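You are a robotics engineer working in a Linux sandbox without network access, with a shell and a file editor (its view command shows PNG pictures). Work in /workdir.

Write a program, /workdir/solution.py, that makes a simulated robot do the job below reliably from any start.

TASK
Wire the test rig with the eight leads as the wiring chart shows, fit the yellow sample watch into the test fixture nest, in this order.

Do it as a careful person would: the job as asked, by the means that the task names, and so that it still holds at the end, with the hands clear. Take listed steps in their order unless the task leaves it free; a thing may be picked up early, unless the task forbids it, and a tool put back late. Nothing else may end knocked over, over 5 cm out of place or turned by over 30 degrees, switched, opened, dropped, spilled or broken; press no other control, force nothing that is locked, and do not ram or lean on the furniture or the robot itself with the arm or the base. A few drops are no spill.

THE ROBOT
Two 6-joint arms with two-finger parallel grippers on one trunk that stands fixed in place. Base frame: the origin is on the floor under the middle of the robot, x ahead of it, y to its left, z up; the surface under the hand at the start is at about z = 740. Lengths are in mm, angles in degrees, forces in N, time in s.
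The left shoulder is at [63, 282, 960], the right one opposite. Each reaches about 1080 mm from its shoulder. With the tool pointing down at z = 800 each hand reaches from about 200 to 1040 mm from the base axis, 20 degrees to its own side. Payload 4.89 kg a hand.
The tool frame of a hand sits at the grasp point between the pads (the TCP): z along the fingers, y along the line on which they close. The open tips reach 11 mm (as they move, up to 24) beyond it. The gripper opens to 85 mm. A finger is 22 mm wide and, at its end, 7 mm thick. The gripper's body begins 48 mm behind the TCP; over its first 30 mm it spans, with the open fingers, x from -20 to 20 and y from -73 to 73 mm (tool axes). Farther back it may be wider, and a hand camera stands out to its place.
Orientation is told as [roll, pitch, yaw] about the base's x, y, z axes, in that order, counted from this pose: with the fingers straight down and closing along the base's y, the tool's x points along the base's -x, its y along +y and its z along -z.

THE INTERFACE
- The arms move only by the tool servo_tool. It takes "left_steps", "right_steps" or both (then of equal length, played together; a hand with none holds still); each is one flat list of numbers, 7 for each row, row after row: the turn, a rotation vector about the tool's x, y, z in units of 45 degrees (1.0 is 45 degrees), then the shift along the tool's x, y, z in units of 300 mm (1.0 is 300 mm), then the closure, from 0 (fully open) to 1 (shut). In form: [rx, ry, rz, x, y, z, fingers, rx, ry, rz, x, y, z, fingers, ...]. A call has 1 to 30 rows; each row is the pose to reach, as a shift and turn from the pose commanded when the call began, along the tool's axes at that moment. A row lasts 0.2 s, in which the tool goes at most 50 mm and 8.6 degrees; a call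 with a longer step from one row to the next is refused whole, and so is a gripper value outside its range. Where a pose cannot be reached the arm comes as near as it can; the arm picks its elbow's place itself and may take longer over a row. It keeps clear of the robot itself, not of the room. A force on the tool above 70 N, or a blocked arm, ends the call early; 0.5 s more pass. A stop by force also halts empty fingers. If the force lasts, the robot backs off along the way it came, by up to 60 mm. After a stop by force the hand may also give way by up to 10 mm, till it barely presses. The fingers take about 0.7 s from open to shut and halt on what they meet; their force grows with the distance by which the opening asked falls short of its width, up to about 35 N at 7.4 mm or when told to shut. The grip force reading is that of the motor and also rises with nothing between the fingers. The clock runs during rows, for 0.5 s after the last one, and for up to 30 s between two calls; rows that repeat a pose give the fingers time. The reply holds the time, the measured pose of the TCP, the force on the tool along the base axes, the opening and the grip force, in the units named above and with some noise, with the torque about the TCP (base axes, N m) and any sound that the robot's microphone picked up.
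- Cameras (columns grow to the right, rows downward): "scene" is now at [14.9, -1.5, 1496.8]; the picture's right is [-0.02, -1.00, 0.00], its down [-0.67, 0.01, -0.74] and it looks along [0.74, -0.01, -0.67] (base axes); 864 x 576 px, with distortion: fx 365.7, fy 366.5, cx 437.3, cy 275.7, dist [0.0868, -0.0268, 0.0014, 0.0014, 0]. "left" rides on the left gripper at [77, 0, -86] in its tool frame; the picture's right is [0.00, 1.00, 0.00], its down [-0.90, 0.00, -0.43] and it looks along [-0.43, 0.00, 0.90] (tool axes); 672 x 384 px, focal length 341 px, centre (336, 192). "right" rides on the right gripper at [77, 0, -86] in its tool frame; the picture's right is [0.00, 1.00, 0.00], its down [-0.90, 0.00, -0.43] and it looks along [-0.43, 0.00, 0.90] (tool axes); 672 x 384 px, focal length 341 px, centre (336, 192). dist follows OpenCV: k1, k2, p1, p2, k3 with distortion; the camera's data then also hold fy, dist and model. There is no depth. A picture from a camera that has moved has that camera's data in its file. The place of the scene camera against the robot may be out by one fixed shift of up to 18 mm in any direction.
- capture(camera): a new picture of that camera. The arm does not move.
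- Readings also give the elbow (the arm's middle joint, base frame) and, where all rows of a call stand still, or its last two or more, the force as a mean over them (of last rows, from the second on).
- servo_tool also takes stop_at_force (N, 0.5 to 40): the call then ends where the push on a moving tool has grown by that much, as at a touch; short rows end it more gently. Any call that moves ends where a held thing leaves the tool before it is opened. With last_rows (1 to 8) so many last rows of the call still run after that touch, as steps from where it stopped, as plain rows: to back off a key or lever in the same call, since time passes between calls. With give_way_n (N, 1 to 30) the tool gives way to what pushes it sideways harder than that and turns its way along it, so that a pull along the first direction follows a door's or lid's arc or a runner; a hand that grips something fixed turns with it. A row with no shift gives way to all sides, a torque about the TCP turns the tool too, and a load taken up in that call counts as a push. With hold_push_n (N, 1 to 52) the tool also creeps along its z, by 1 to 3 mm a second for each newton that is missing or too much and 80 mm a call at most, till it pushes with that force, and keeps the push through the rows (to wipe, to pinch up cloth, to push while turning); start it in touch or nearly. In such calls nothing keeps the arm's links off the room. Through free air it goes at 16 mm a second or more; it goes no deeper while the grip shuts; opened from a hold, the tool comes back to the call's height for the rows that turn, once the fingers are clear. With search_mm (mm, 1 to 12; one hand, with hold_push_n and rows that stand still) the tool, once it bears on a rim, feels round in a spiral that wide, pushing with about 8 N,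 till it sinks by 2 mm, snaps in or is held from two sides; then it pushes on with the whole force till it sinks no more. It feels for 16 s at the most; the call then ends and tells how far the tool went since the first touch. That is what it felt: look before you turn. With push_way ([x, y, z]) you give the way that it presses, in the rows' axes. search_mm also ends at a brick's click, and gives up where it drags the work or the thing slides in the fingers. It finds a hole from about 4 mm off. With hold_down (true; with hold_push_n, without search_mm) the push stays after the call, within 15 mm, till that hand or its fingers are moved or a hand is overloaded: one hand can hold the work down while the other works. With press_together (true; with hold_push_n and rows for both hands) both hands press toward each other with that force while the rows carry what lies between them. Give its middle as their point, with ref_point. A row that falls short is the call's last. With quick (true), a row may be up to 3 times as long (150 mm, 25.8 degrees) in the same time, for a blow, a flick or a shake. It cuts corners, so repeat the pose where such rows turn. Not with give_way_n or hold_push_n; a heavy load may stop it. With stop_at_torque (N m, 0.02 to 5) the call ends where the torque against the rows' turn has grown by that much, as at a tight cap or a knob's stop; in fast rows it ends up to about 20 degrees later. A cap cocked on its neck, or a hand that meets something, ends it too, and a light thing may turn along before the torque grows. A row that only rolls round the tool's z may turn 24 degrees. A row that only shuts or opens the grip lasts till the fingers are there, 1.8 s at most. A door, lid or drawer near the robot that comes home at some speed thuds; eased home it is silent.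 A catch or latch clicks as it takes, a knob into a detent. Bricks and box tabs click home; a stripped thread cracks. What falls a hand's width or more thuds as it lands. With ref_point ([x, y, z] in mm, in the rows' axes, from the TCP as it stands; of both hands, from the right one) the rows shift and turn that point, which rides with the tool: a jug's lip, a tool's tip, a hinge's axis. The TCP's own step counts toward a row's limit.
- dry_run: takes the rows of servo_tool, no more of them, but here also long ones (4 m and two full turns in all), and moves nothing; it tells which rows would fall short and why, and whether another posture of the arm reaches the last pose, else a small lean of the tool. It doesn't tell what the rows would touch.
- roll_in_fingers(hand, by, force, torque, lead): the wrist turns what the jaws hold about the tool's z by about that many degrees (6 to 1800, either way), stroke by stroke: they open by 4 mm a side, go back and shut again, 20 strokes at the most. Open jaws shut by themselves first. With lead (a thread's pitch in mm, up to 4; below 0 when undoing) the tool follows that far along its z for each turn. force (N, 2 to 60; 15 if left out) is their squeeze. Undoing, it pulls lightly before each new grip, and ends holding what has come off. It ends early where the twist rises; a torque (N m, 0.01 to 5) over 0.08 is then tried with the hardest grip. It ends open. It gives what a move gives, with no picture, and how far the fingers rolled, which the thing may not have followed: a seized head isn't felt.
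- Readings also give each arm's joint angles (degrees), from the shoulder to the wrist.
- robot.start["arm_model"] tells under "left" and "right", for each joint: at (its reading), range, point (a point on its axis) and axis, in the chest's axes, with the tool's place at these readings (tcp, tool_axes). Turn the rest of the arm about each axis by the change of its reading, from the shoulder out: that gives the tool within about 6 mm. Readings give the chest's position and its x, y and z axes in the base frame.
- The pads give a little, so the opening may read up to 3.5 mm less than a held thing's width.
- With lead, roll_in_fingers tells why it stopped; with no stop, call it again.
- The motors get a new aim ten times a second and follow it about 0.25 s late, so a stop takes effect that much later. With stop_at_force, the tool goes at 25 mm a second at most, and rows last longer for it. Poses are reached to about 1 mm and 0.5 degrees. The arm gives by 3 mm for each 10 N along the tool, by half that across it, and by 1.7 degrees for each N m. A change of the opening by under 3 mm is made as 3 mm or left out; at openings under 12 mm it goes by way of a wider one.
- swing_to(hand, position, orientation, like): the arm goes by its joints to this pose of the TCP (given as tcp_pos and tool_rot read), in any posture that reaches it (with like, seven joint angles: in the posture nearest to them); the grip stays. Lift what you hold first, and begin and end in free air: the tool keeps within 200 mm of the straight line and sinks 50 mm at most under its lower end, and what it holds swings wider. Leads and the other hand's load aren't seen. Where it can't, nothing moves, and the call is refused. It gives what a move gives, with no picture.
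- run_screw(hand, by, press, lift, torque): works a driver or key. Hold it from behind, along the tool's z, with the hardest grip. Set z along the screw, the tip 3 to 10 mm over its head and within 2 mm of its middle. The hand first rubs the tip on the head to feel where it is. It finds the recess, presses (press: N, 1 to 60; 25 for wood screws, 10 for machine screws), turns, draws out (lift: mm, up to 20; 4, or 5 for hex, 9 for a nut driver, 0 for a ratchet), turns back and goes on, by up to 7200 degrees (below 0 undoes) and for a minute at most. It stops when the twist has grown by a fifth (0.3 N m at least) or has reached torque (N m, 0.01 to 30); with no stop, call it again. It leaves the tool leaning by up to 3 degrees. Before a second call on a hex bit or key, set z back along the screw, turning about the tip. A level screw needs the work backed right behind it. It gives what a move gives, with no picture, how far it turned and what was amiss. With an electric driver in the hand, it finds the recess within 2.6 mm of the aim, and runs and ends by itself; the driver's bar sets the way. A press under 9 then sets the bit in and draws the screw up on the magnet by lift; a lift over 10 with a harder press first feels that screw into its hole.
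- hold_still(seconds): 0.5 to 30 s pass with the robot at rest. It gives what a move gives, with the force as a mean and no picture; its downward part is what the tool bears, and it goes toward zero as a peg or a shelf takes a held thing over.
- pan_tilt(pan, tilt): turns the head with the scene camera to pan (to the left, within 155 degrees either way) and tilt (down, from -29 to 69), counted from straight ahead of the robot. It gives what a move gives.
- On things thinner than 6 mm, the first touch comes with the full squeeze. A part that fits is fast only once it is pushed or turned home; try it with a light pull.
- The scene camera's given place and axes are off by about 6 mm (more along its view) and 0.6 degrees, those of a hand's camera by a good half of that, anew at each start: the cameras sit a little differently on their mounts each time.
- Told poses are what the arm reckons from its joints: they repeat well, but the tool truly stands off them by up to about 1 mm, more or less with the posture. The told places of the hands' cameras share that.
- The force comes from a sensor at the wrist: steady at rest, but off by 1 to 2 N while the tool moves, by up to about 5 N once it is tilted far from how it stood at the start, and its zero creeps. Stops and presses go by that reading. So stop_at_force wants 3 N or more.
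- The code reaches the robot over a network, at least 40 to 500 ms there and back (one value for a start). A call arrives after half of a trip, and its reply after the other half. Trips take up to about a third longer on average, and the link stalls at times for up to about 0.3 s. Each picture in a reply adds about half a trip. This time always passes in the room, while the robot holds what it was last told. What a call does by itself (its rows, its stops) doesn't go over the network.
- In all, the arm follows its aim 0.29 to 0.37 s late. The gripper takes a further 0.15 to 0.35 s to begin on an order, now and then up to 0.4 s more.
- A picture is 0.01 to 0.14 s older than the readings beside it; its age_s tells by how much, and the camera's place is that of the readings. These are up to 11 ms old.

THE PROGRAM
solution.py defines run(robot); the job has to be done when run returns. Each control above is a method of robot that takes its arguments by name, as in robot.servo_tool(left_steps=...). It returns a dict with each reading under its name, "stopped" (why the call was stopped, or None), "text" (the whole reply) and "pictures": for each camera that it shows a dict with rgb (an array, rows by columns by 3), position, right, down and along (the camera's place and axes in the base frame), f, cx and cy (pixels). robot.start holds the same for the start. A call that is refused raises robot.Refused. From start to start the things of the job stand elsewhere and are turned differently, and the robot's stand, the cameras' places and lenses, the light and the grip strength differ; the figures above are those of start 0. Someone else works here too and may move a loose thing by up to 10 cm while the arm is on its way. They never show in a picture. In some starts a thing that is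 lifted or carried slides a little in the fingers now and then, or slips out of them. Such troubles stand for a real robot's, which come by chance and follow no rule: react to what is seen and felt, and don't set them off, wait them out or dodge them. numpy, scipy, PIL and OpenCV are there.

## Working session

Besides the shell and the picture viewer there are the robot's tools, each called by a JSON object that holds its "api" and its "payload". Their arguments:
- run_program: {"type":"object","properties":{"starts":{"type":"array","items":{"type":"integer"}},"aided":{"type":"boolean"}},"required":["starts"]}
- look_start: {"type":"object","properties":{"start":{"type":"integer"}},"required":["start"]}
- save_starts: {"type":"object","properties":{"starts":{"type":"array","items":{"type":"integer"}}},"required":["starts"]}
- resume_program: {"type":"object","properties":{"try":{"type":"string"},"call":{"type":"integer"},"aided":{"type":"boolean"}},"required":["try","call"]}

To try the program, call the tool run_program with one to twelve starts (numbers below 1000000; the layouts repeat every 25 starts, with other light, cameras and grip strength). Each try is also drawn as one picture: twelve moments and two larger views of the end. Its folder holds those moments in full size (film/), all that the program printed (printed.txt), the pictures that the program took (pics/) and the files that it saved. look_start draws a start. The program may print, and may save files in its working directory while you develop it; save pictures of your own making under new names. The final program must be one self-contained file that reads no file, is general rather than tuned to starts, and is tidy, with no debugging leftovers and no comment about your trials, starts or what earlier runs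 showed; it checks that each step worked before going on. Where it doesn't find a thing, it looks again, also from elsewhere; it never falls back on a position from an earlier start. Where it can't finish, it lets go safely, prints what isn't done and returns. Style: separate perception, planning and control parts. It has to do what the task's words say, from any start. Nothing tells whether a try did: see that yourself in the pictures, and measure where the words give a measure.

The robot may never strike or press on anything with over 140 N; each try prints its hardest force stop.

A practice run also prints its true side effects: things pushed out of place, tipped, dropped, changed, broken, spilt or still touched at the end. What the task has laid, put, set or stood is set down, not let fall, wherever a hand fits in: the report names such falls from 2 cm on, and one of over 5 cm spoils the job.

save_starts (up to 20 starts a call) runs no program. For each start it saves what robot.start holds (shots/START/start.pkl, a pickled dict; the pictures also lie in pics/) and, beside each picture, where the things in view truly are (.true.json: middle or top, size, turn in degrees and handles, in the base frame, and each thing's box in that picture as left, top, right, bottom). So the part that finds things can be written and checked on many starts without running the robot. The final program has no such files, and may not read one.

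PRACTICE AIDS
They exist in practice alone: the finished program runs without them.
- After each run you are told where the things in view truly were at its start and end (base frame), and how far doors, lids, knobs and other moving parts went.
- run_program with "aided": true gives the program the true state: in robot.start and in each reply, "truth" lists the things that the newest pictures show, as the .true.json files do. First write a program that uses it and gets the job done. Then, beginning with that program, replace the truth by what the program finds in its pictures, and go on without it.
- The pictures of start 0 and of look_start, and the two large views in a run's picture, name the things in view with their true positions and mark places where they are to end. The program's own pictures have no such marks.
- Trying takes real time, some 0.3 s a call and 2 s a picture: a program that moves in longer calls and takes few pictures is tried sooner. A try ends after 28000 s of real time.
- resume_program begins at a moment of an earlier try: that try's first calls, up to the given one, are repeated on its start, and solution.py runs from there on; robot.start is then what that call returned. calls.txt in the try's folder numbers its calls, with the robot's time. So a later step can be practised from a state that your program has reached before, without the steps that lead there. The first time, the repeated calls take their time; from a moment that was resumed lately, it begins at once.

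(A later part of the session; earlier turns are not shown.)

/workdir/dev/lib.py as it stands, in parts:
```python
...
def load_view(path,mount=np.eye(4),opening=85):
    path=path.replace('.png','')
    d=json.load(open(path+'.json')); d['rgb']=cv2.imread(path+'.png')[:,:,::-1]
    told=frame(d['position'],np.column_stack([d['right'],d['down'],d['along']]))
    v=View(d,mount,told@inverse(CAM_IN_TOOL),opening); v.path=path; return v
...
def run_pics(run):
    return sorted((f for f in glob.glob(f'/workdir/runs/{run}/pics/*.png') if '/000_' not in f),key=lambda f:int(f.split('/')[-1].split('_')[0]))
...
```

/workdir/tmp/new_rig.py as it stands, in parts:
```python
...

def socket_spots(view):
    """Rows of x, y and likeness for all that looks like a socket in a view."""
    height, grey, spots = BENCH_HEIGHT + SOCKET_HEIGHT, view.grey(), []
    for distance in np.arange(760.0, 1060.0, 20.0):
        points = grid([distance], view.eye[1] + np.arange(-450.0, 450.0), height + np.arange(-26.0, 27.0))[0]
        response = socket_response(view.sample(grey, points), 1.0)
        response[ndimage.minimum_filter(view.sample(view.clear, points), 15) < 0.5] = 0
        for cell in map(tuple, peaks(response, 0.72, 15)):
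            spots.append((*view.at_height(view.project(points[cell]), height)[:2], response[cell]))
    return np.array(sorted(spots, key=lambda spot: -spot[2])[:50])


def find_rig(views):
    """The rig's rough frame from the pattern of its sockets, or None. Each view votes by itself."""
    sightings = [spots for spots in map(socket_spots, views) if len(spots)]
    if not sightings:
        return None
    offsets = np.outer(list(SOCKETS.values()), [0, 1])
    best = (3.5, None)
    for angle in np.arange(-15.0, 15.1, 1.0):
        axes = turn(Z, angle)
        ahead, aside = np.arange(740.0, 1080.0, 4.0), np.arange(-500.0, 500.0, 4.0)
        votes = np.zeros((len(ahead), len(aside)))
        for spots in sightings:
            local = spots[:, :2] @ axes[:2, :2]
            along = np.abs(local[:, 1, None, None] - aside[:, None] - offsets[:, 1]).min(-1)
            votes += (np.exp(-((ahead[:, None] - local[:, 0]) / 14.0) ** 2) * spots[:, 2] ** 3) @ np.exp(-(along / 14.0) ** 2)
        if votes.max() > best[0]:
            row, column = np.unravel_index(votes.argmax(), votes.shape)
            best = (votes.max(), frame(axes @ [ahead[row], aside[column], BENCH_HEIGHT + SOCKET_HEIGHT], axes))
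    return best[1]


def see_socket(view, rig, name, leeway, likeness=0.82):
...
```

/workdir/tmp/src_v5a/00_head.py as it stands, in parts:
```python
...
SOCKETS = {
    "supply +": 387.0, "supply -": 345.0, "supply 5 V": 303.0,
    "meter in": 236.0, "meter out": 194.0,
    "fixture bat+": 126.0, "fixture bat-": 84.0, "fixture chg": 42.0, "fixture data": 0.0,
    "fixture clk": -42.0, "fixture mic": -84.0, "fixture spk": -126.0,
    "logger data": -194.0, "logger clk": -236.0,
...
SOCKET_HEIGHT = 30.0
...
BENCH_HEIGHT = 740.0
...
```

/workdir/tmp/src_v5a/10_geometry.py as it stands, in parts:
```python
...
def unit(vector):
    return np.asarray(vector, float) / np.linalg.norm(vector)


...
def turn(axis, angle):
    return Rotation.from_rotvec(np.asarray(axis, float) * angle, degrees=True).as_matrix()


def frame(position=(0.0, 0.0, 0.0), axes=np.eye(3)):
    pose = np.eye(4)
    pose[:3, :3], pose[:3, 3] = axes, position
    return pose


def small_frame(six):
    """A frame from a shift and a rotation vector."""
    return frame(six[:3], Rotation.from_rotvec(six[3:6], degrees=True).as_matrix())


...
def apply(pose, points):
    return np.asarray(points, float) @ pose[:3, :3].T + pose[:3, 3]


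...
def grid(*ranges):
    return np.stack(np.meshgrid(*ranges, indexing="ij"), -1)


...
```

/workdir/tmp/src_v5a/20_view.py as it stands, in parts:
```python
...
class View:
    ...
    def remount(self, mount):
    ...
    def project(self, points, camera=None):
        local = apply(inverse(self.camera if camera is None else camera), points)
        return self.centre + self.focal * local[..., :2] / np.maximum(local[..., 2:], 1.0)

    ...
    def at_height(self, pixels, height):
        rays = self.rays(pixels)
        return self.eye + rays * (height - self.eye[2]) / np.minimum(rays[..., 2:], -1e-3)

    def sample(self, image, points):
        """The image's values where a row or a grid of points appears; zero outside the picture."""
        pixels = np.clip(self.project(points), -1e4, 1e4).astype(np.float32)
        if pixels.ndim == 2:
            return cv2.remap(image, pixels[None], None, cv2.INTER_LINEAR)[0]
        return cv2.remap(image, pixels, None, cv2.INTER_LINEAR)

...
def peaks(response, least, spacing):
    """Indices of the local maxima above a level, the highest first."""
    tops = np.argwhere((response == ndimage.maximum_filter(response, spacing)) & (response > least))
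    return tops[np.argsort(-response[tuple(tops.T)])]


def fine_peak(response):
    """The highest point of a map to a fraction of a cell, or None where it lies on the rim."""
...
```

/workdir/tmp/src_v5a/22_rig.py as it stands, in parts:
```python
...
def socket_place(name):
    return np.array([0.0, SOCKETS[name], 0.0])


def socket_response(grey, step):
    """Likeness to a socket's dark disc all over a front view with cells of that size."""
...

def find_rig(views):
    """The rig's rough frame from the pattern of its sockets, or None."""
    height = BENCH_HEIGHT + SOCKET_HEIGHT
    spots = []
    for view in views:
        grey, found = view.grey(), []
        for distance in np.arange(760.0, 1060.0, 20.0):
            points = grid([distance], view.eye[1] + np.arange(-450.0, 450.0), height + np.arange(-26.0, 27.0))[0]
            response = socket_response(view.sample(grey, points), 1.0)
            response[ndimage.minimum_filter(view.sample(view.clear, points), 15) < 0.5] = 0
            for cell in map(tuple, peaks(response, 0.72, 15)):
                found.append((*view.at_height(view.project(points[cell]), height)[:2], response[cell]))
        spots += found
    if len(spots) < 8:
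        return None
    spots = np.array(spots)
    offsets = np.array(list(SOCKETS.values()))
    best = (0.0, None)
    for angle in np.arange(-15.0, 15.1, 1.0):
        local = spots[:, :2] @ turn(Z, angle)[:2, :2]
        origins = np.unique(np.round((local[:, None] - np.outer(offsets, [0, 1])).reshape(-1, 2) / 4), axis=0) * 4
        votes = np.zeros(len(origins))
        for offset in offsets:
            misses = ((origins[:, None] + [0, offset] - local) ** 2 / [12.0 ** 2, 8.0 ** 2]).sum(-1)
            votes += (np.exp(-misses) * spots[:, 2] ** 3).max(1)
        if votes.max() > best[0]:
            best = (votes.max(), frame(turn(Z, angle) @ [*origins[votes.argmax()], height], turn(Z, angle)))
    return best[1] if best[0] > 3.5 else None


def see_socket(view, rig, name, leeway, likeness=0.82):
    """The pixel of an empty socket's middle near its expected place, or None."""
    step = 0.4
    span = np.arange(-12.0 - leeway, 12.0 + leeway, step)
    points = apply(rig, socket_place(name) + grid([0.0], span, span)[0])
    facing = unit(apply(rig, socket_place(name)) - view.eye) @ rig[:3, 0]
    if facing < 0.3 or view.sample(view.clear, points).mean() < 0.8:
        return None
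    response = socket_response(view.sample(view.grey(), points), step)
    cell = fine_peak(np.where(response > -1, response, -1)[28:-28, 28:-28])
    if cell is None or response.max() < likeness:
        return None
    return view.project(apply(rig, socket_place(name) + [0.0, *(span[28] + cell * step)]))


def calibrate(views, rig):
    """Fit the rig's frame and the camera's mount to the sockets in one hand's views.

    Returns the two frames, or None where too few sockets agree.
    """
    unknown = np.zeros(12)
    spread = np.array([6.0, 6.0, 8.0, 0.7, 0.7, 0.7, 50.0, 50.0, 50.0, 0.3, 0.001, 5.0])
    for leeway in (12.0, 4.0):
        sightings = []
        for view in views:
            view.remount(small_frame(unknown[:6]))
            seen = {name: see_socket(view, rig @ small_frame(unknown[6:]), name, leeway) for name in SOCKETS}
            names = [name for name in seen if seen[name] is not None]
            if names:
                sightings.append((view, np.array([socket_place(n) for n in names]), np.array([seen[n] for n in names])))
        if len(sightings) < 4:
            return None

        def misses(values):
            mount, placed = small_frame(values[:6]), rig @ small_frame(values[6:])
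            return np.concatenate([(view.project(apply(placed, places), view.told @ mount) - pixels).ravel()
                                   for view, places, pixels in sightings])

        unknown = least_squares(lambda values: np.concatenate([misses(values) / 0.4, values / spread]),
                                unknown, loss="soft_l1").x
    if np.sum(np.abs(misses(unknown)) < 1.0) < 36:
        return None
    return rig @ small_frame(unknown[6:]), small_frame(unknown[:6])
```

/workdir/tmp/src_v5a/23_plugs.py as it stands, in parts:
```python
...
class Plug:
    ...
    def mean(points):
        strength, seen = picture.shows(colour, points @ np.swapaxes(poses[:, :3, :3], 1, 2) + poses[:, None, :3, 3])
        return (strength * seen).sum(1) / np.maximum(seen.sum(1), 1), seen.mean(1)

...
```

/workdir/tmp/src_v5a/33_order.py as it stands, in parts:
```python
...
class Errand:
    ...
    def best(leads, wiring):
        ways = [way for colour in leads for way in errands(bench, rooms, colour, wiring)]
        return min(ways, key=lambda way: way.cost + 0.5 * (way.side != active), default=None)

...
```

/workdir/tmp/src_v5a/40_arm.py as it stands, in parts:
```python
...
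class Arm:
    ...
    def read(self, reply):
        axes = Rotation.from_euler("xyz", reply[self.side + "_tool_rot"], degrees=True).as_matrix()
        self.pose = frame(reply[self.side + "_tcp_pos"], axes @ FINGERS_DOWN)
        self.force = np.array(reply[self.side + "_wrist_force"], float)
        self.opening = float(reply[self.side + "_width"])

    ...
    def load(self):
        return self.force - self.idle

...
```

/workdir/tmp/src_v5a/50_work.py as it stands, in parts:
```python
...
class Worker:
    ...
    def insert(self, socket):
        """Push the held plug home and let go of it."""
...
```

```bash
cd /workdir && cat > dev/t_vote.py <<'EOF'
import sys; sys.path.insert(0,'dev')
from lib import *
out,truth=pickle.load(open('tmp/spots.pkl','rb'))
offsets=np.array(list(SOCKETS.values()))
ahead, aside = np.arange(740.0, 1080.0, 4.0), np.arange(-400.0, 400.0, 4.0)
def votes(sightings,angle,sx,sy,power=3):
    v=np.zeros((len(ahead),len(aside)))
    for spots in sightings:
        if not len(spots): continue
        keep=[]
        for s in spots[np.argsort(-spots[:,2])]:
            if all(np.linalg.norm(s[:2]-k[:2])>12 for k in keep): keep.append(s)
        spots=np.array(keep)
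        local=spots[:,:2]@turn(Z,angle)[:2,:2]
        along=np.abs(local[:,1,None,None]-aside[:,None]-offsets).min(-1)
        v+=(np.exp(-((ahead[:,None]-local[:,0])/sx)**2)*spots[:,2]**power)@np.exp(-(along/sy)**2)
    return v
for sx,sy in ((12,8),(14,12),(16,15),(18,18)):
  for key in ('start','left','right'):
    rows=[]
    for s,e in out.items():
        if key not in e: continue
        t=truth[s%25][:2,3]; good=bad=0; best=(0,)
        for angle in np.arange(-15,15.1,1):
            v=votes(e[key],angle,sx,sy); A=turn(Z,angle)[:2,:2]
            err=grid(ahead,aside)@A.T-t
            near=np.linalg.norm(err,axis=-1)<21
            good=max(good,v[near].max()); bad=max(bad,v[np.abs(err[...,1])>28].max())
            if v.max()>best[0]: best=(v.max(),*err[np.unravel_index(v.argmax(),v.shape)],angle)
        rows.append((s,bad/good,*best))
    r=np.array(rows); o=r[np.argsort(-r[:,1])]
    print(sx,sy,key,len(r),'ratio',[(int(a[0]),round(a[1],2)) for a in o[:5]],'med %.2f'%np.median(r[:,1]),'minvote %.1f'%r[:,2].min(),'maxerr',np.abs(r[:,3:]).max(0))
EOF
time python3 dev/t_vote.py | sed 's/np.float64//g'
```

```text
12 8 start 170 ratio [(8026, (1.0)), (8008, (0.9)), (21, (0.83)), (8029, (0.8)), (3005, (0.79))] med 0.70 minvote 6.3 maxerr [14.2 51.1  2. ]
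12 8 left 74 ratio [(6001, (1.29)), (8111, (1.07)), (7002, (0.92)), (7005, (0.89)), (3009, (0.89))] med 0.79 minvote 17.6 maxerr [ 12.2 131.3   1. ]
12 8 right 75 ratio [(3019, (1.04)), (6001, (1.02)), (2006, (0.99)), (2010, (0.95)), (6023, (0.94))] med 0.77 minvote 14.6 maxerr [ 14.3 132.9   2. ]
14 12 start 170 ratio [(8026, (0.98)), (8008, (0.82)), (21, (0.82)), (8029, (0.81)), (4005, (0.8))] med 0.71 minvote 7.9 maxerr [14.2  8.2  2. ]
14 12 left 74 ratio [(6001, (1.18)), (8111, (0.98)), (7002, (0.91)), (4017, (0.87)), (7005, (0.87))] med 0.79 minvote 22.7 maxerr [ 12.2 131.1   1. ]
14 12 right 75 ratio [(3019, (1.04)), (2006, (0.99)), (6001, (0.96)), (6023, (0.94)), (2010, (0.92))] med 0.76 minvote 20.1 maxerr [ 16.3 121.1   2. ]
16 15 start 170 ratio [(8026, (0.96)), (21, (0.82)), (8029, (0.82)), (8008, (0.81)), (4005, (0.81))] med 0.73 minvote 8.2 maxerr [14.2  8.2  2. ]
16 15 left 74 ratio [(6001, (1.12)), (8111, (0.95)), (7002, (0.92)), (4017, (0.88)), (3004, (0.87))] med 0.80 minvote 26.1 maxerr [ 12.2 131.1   1. ]
16 15 right 75 ratio [(3019, (1.04)), (2006, (0.97)), (6023, (0.96)), (6001, (0.94)), (2010, (0.91))] med 0.78 minvote 23.8 maxerr [ 16.3 121.1   1. ]
18 18 start 170 ratio [(8026, (0.96)), (8029, (0.83)), (4005, (0.83)), (3, (0.83)), (8056, (0.83))] med 0.75 minvote 8.5 maxerr [14.2  8.2  2. ]
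18 18 left 74 ratio [(6001, (1.07)), (8111, (0.94)), (7002, (0.92)), (4017, (0.9)), (3004, (0.88))] med 0.82 minvote 28.8 maxerr [ 12.2 135.1   1. ]
18 18 right 75 ratio [(3019, (1.03)), (6023, (0.97)), (2006, (0.95)), (6001, (0.94)), (2010, (0.92))] med 0.81 minvote 26.3 maxerr [ 16.3 121.1   1. ]
real	2m39.131s
user	2m39.193s
sys	0m0.064s
```

```bash
cd /workdir && python3 - <<'EOF'
p='src/22_rig.py'; s=open(p).read()
a=s.index('def find_rig'); b=s.index('def see_socket')
s=s[:a]+'''def socket_spots(view):
    """Rows of x, y and likeness for all that looks like a socket in a view."""
    height, grey, found, spots = BENCH_HEIGHT + SOCKET_HEIGHT, view.grey(), [], []
    for distance in np.arange(760.0, 1060.0, 20.0):
        points = grid([distance], view.eye[1] + np.arange(-450.0, 450.0), height + np.arange(-26.0, 27.0))[0]
        response = socket_response(view.sample(grey, points), 1.0)
        response[ndimage.minimum_filter(view.sample(view.clear, points), 15) < 0.5] = 0
        for cell in map(tuple, peaks(response, 0.72, 15)):
            found.append(np.append(view.at_height(view.project(points[cell]), height)[:2], response[cell]))
    for spot in sorted(found, key=lambda spot: -spot[2]):
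        if all(np.linalg.norm((spot - other)[:2]) > 12.0 for other in spots):
            spots.append(spot)
    return np.reshape(spots, (-1, 3))


def find_rig(views):
    """The rig's rough frame from the pattern of its sockets, or None."""
    spots = np.concatenate([socket_spots(view) for view in views])
    ahead, aside = np.arange(700.0, 1100.0, 4.0), np.arange(-600.0, 600.0, 4.0)
    best = (4.0, None)
    for angle in np.arange(-15.0, 15.1, 1.0):
        axes = turn(Z, angle)
        local = spots[:, :2] @ axes[:2, :2]
        off_front = ahead[:, None] - local[:, 0]
        off_socket = np.abs(local[:, 1, None, None] - aside[:, None] - list(SOCKETS.values())).min(-1)
        votes = (np.exp(-(off_front / 14.0) ** 2) * spots[:, 2] ** 3) @ np.exp(-(off_socket / 14.0) ** 2)
        if votes.max() > best[0]:
            row, column = np.unravel_index(votes.argmax(), votes.shape)
            best = (votes.max(), frame(axes @ [ahead[row], aside[column], BENCH_HEIGHT + SOCKET_HEIGHT], axes))
    return best[1]


'''+s[b:]
a=s.index('def calibrate'); b=s.index('        if len(sightings) < 4')
s=s[:a]+'''def sight_sockets(views, rig, leeway):
    """The views that show empty sockets near their expected places, each with those places and their pixels."""
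    sightings = []
    for view in views:
        seen = {name: see_socket(view, rig, name, leeway) for name in SOCKETS}
        names = [name for name in seen if seen[name] is not None]
        if names:
            sightings.append((view, np.array([socket_place(n) for n in names]), np.array([seen[n] for n in names])))
    return sightings


def calibrate(views, rig):
    """Fit the rig's frame and the camera's mount to the sockets in one hand's views.

    The rough frame may be out by whole sockets. Returns the two frames, or None where too few sockets agree.
    """
    for view in views:
        view.remount(np.eye(4))
    rig = max((rig @ frame(slip * Y) for slip in sorted(np.arange(-120.0, 121.0, 8.0), key=abs)),
              key=lambda slipped: sum(len(pixels) for _, _, pixels in sight_sockets(views, slipped, 12.0)))
    unknown = np.zeros(12)
    spread = np.array([6.0, 6.0, 8.0, 0.7, 0.7, 0.7, 50.0, 50.0, 50.0, 0.3, 0.001, 5.0])
    for leeway in (12.0, 4.0):
        for view in views:
            view.remount(small_frame(unknown[:6]))
        sightings = sight_sockets(views, rig @ small_frame(unknown[6:]), leeway)
'''+s[b:]
open(p,'w').write(s)
EOF
cat > dev/t_cal3.py <<'EOF'
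import sys; sys.path.insert(0,'dev')
from lib import *
cv2.setNumThreads(1)
out,truth=pickle.load(open('tmp/spots.pkl','rb'))
rng=np.random.default_rng(int(sys.argv[1])); side=sys.argv[2]
worst=[];T=0
for s,e in out.items():
    if side not in e: continue
    d='runs/'+e['run']
    if not os.path.exists(f'{d}/{side}_cal.npy') and s!=8026: continue
    rough=find_rig([load_view(d+'/pics/000_left'),load_view(d+'/pics/000_right')])
    err=rough[:2,3]-truth[s%25][:2,3]
    V=[load_view(f) for f in [f for f in run_pics(e['run']) if side in f][:7]]
    t0=time.process_time()
    r=calibrate(V,rough@frame(Y*rng.choice([0,42,-42,50,-30,109,-68])))
    T=max(T,time.process_time()-t0)
    if r is None: print(s,'NONE',err); continue
    if s==8026: print(s,err,r[0][:3,3]); continue
    rig,mount=np.load(f'{d}/{side}_cal.npy')
    worst.append((np.abs(r[0]-rig)[:3,3].max(),np.abs(r[1]-mount)[:3,3].max(),*np.abs(err),s))
w=np.array(worst); print(len(w),w.max(0),w[np.argsort(-w[:,0])[:4]],T)
EOF
(python3 dev/t_cal3.py 0 left > tmp/a.txt 2>&1 &  python3 dev/t_cal3.py 1 right > tmp/b.txt 2>&1; wait); cat tmp/a.txt tmp/b.txt
```

```text
Still running in the background as job /tmp/bash_jobs.1000/933a4aebfea4 (pid 10280).
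```

```bash
cd /workdir && cat tmp/a.txt tmp/b.txt; python3 dev/sum.py 053
```

```text
3019 NONE [ 8.2 -1.2]
2010 NONE [-13.2  -2.3]
2006 NONE [-14.2   0.3]
39 [   0.1    0.2    9.     6.3 8111. ] [[   0.1    0.2    7.7    3.4 8028. ]
 [   0.     0.     2.7    2.3 7000. ]
 [   0.     0.1    9.     2.4 3002. ]
 [   0.     0.     0.2    3.1 2024. ]] 21.183805890999963
8026 [-8.2 -0.9] [901.4   0.2 769.1]
42 [ 109.1    3.8   14.2    6.3 8111. ] [[ 109.1    3.8    7.7    1.5 8111. ]
 [   0.1    0.1    3.1    3.5 3011. ]
 [   0.     0.3   13.2    2.3 2010. ]
 [   0.     0.1    3.6    1.  4020. ]] 20.81465556400002
053_start7000 168 pics 0 berths All eight leads are wired and the watch 
     [166] watch set [930.8  34.5 838.9] [0.3 0.3 0.4]
053_start7014 175 pics 1 berths All eight leads are wired and the watch 
     [146] white>fixture clk right 0.3 push 3.0 gap -2.5 load [-20.1  -1.5   1.5]
     [146] white>fixture clk right 0.3 push 3.0 gap -2.5 load [-19.6  -1.4   1.4]
     [173] watch set [926.7 -14.8 847.3] [0.  0.6 0.8]
053_start8009 168 pics 0 berths All eight leads are wired and the watch 
     [115] blue>fixture data right 0.0 slide 0.5 pitch 4.0 0.33
     [166] watch set [928.6 -14.5 838.9] [ 0.  -0.4 -0.4]
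053_start8019 168 pics 0 berths All eight leads are wired and the watch 
     [75] white>logger clk right 3.7 slide 1.7 pitch -4.0 0.37
     [166] watch set [928.6 -14.9 840.4] [ 0.   0.3 -0.1]
053_start8026 21 pics 0 berths Not done: supply +; meter in; supply -; 
053_start8028 182 pics 2 berths All eight leads are wired and the watch 
     [180] watch set [925.1 -65.2 840.2] [1.  0.1 0.4]
053_start8033 168 pics 0 berths All eight leads are wired and the watch 
     [75] white>logger clk right 0.3 slide 0.3 pitch 5.5 0.25
     [166] watch set [929.  -13.5 838.4] [ 0.4 -0.5  0.5]
053_start8044 168 pics 0 berths All eight leads are wired and the watch 
     [51] orange>fixture bat+ left 0.0 poke (0.0, 1.8) depth 4.1 load
     [75] white>logger clk right 3.5 slide 0.7 pitch -4.5 0.32
     [166] watch set [929.1 -14.8 839.3] [-0.1 -0.   0.4]
053_start8050 168 pics 0 berths All eight leads are wired and the watch 
     [59] blue>fixture data right 0.1 slide 1.9 pitch 5.5 0.31
     [59] blue>fixture data right 0.1 poke (0.0, 1.8) depth 1.3 load
     [59] blue>fixture data right 0.1 poke (0.0, -1.8) depth 5.7 loa
     [166] watch set [930.6  35.1 849. ] [-0.5 -0.1  1.6]
     [166] watch set [932.6  35.1 849. ] [-0.2 -0.2  5.5]
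     [166] watch set [930.1  35.  850.6] [-0.1  0.2 -0.3]
053_start8053 168 pics 0 berths All eight leads are wired and the watch 
     [166] watch set [927.3 -64.6 840.2] [0.1 0.  0.8]
053_start8061 175 pics 1 berths All eight leads are wired and the watch 
     [173] watch set [928.4 -14.6 840. ] [ 0.3 -0.2  0. ]
053_start8111 175 pics 1 berths All eight leads are wired and the watch 
     [173] watch set [927.8 -15.5 839.4] [ 0.2 -0.2 -0.7]
```

```bash
cd /workdir && cat > dev/t_cal4.py <<'EOF'
import sys; sys.path.insert(0,'dev')
from lib import *
out,truth=pickle.load(open('tmp/spots.pkl','rb'))
for s,side in ((8026,'right'),(8111,'right'),(3019,'left'),(2006,'left')):
    e=out[s]; print(s,e['run'],[len(x) for x in e[side]])
    fs=[f for f in run_pics(e['run']) if side in f][:7]; print([f.split('/')[-1] for f in fs])
    V=[load_view(f) for f in fs]
    print([(slip,sum(len(p) for _,_,p in sight_sockets(V,truth[s%25]@frame(slip*Y),12.0))) for slip in (-109,-84,-42,-16,-8,0,8,16,42,84,109)])
    print([v.eye.round() for v in V])
EOF
python3 dev/t_cal4.py
```

```text
8026 053_start8026 [24, 31, 27, 5, 14, 10, 25]
['004_right.png', '006_right.png', '009_right.png', '011_right.png', '014_right.png', '016_right.png', '019_right.png']
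[(-109, 18), (-84, 32), (-42, 31), (-16, 36), (-8, 43), (0, 38), (8, 20), (16, 7), (42, 31), (84, 23), (109, 29)]
[array([ 686., -144.,  866.]), array([698., -96., 856.]), array([739., -53., 876.]), array([747., -51., 918.]), array([740., -60., 907.]), array([777.,  81., 945.]), array([713., 103., 856.])]
8111 053_start8111 [24, 35, 17, 10, 15, 7, 23]
['004_right.png', '006_right.png', '008_right.png', '011_right.png', '014_right.png', '016_right.png', '019_right.png']
[(-109, 25), (-84, 29), (-42, 36), (-16, 21), (-8, 51), (0, 48), (8, 33), (16, 1), (42, 32), (84, 17), (109, 37)]
[array([ 692., -304.,  867.]), array([ 703., -257.,  856.]), array([ 742., -211.,  877.]), array([ 750., -209.,  917.]), array([ 744., -219.,  908.]), array([776., -75., 945.]), array([710., -56., 857.])]
3019 033_start3019 [21, 27, 13, 4, 13, 5, 21]
['035_left.png', '038_left.png', '040_left.png', '042_left.png', '045_left.png', '047_left.png', '050_left.png']
[(-109, 23), (-84, 18), (-42, 24), (-16, 22), (-8, 45), (0, 38), (8, 26), (16, 2), (42, 29), (84, 21), (109, 24)]
[array([696., 264., 866.]), array([708., 217., 856.]), array([750., 172., 876.]), array([757., 172., 917.]), array([751., 180., 908.]), array([790.,  38., 945.]), array([724.,  16., 856.])]
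2006 028_start2006 [26, 36, 27, 10, 15, 5, 22]
['036_left.png', '039_left.png', '041_left.png', '044_left.png', '046_left.png', '049_left.png', '051_left.png']
[(-109, 32), (-84, 20), (-42, 36), (-16, 2), (-8, 45), (0, 51), (8, 51), (16, 10), (42, 38), (84, 27), (109, 24)]
[array([678., 167., 866.]), array([691., 122., 856.]), array([731.,  76., 876.]), array([738.,  75., 918.]), array([732.,  84., 907.]), array([768., -61., 946.]), array([702., -80., 855.])]
```

```bash
cd /workdir && python3 - <<'EOF'
p='src/22_rig.py'; s=open(p).read()
a=s.index('def see_socket')
s=s[:a]+'''def see_socket(view, rig, name, leeway, step=0.4):
    """The pixel of an empty socket's middle near its expected place, or None."""
    span, rim = np.arange(-12.0 - leeway, 12.0 + leeway, step), int(11.5 / step)
    points = apply(rig, socket_place(name) + grid([0.0], span, span)[0])
    facing = unit(apply(rig, socket_place(name)) - view.eye) @ rig[:3, 0]
    if facing < 0.3 or view.sample(view.clear, points).mean() < 0.8:
        return None
    response = socket_response(view.sample(view.grey(), points), step)[rim:-rim, rim:-rim]
    cell = fine_peak(response)
    if cell is None or response.max() < 0.82:
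        return None
    return view.project(apply(rig, socket_place(name) + [0.0, *(span[rim] + cell * step)]))


def fit_sockets(views, rig):
    """The rig's frame and the camera's mount that suit the sockets in some views best, and how many agree."""
    unknown = np.zeros(12)
    spread = np.array([6.0, 6.0, 8.0, 0.7, 0.7, 0.7, 50.0, 50.0, 50.0, 0.3, 0.001, 5.0])
    for leeway, step in ((20.0, 1.0), (10.0, 1.0), (4.0, 0.4)):
        sightings = []
        for view in views:
            view.remount(small_frame(unknown[:6]))
            seen = {name: see_socket(view, rig @ small_frame(unknown[6:]), name, leeway, step) for name in SOCKETS}
            names = [name for name in seen if seen[name] is not None]
            if names:
                sightings.append((view, np.array([socket_place(n) for n in names]), np.array([seen[n] for n in names])))
        if len(sightings) < 4:
            return None, 0

        def misses(values):
            mount, placed = small_frame(values[:6]), rig @ small_frame(values[6:])
            return np.concatenate([(view.project(apply(placed, places), view.told @ mount) - pixels).ravel()
                                   for view, places, pixels in sightings])

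        unknown = least_squares(lambda values: np.concatenate([misses(values) / 0.4, values / spread]),
                                unknown, loss="soft_l1", max_nfev=60).x
    agreeing = np.sum(np.abs(misses(unknown)).reshape(-1, 2).max(1) < 1.0)
    return (rig @ small_frame(unknown[6:]), small_frame(unknown[:6])), agreeing


def calibrate(views, rig):
    """The rig's frame and the camera's mount, or None. The rough frame may be out by whole sockets."""
    fits = [fit_sockets(views, rig @ frame(slip * Y)) for slip in np.arange(-105.0, 106.0, 21.0)]
    frames, agreeing = max(fits, key=lambda fit: fit[1])
    return frames if agreeing >= 24 else None
'''
open(p,'w').write(s)
EOF
cat > dev/t_cal3.py <<'EOF'
import sys; sys.path.insert(0,'dev')
from lib import *
cv2.setNumThreads(1)
out,truth=pickle.load(open('tmp/spots.pkl','rb'))
rng=np.random.default_rng(int(sys.argv[1])); side=sys.argv[2]
for s,e in sorted(out.items(),key=lambda kv:kv[0] not in (8026,8111,3019,2006,2010,6001,6023)):
    if side not in e: continue
    d='runs/'+e['run']
    if not os.path.exists(f'{d}/{side}_cal.npy') and s not in (8026,6001,6023): continue
    rough=find_rig([load_view(d+'/pics/000_left'),load_view(d+'/pics/000_right')])
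    V=[load_view(f) for f in [f for f in run_pics(e['run']) if side in f][:7]]
    t0=time.process_time(); off=rng.choice([0,42,-42,50,-30,109,-68])
    fits=[fit_sockets(V,rough@frame(Y*(off+slip))) for slip in np.arange(-105.0, 106.0, 21.0)]
    r,n=max(fits,key=lambda f:f[1])
    other=max(m for f,m in fits if f is None or abs(f[0][1,3]-r[0][1,3])>10)
    rig,mount=np.load(f'{d}/{side}_cal.npy') if os.path.exists(f'{d}/{side}_cal.npy') else (truth[s%25],r[1])
    print(s,off,n,other,'%.1f %.1f t=%.0f'%(np.abs(r[0]-rig)[:3,3].max(),np.abs(r[1]-mount)[:3,3].max(),time.process_time()-t0),flush=True)
EOF
export OMP_NUM_THREADS=1 OPENBLAS_NUM_THREADS=1
(timeout 560 python3 dev/t_cal3.py 0 left > tmp/a.txt 2>&1 & timeout 560 python3 dev/t_cal3.py 1 right > tmp/b.txt 2>&1; wait); paste tmp/a.txt tmp/b.txt
```

```text
8111 109 50 38 0.0 0.0 t=18	8111 50 50 37 0.0 0.1 t=13
6023 -30 50 38 0.5 0.0 t=14	8026 50 56 43 0.5 0.0 t=12
6001 50 51 38 0.3 0.0 t=15	6023 109 47 31 1.2 0.0 t=11
3019 42 44 31 0.2 0.3 t=19	6001 -68 50 38 0.2 0.0 t=14
2010 -42 54 39 1.6 2.3 t=15	3019 0 43 34 0.0 0.0 t=14
2006 0 54 26 0.5 0.6 t=13	2010 42 48 36 0.0 0.3 t=12
8061 0 52 38 0.0 0.0 t=18	2006 109 47 33 0.0 0.0 t=12
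8053 0 45 32 0.0 0.0 t=16	8061 -68 49 37 0.0 0.0 t=18
8050 42 51 38 0.0 0.0 t=15	8053 42 45 33 0.0 0.0 t=17
8044 109 47 32 0.0 0.0 t=14	8050 -42 45 35 0.0 0.0 t=18
8033 -30 53 39 0.0 0.0 t=11	8044 -68 42 33 0.0 0.0 t=19
8028 -68 47 30 0.1 0.2 t=12	8033 -42 48 36 0.0 0.0 t=15
8019 50 45 32 0.0 0.0 t=18	8028 42 48 35 0.0 0.0 t=16
8009 -30 53 39 0.0 0.0 t=17	8019 109 43 28 0.0 0.0 t=15
7014 -68 53 39 0.0 0.0 t=16	8009 42 50 37 0.0 0.0 t=17
7000 109 53 39 0.0 0.0 t=19	7014 -42 48 36 0.0 0.0 t=18
6010 -30 52 39 0.0 0.0 t=17	7000 -30 49 37 0.0 0.0 t=17
5001 50 53 39 0.0 0.0 t=18	6010 50 48 36 0.0 0.0 t=16
4023 50 51 37 0.0 0.0 t=18	5001 0 49 36 0.0 0.0 t=17
4022 -68 53 39 0.0 0.0 t=17	4023 0 48 36 0.0 0.0 t=17
4021 42 46 35 0.0 0.0 t=18	4022 -68 48 36 0.0 0.0 t=18
4020 109 53 39 0.0 0.0 t=18	4021 109 48 32 0.0 0.0 t=15
4017 -30 52 39 0.0 0.0 t=17	4020 109 49 34 0.0 0.1 t=15
4016 0 52 38 0.0 0.0 t=17	4017 50 49 36 0.0 0.0 t=12
4015 -42 51 38 0.0 0.0 t=15	4016 109 50 34 0.0 0.0 t=15
4014 -68 51 37 0.0 0.0 t=15	4015 -42 47 36 0.0 0.0 t=17
4013 50 51 38 0.0 0.0 t=14	4014 50 49 37 0.0 0.0 t=16
4010 0 51 38 0.0 0.0 t=15	4013 109 47 31 0.0 0.0 t=14
4005 109 51 38 0.0 0.0 t=16	4010 0 48 36 0.0 0.0 t=14
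3003 109 44 31 0.0 0.0 t=19	4005 -42 48 36 0.0 0.0 t=17
3023 109 51 38 0.0 0.0 t=17	3003 0 46 34 0.0 0.0 t=16
3012 42 51 37 0.0 0.0 t=12	3023 50 48 36 0.0 0.0 t=16
3011 0 52 38 0.0 0.0 t=18	3012 -68 46 36 0.0 0.0 t=12
	3011 0 50 38 0.1 0.1 t=13
```

```bash
cd /workdir && python3 dev/final.py && cp solution.py tmp/final_v5.py && rm -rf tmp/src_v5 && cp -r src tmp/src_v5
```

```text
2249 lines []
```

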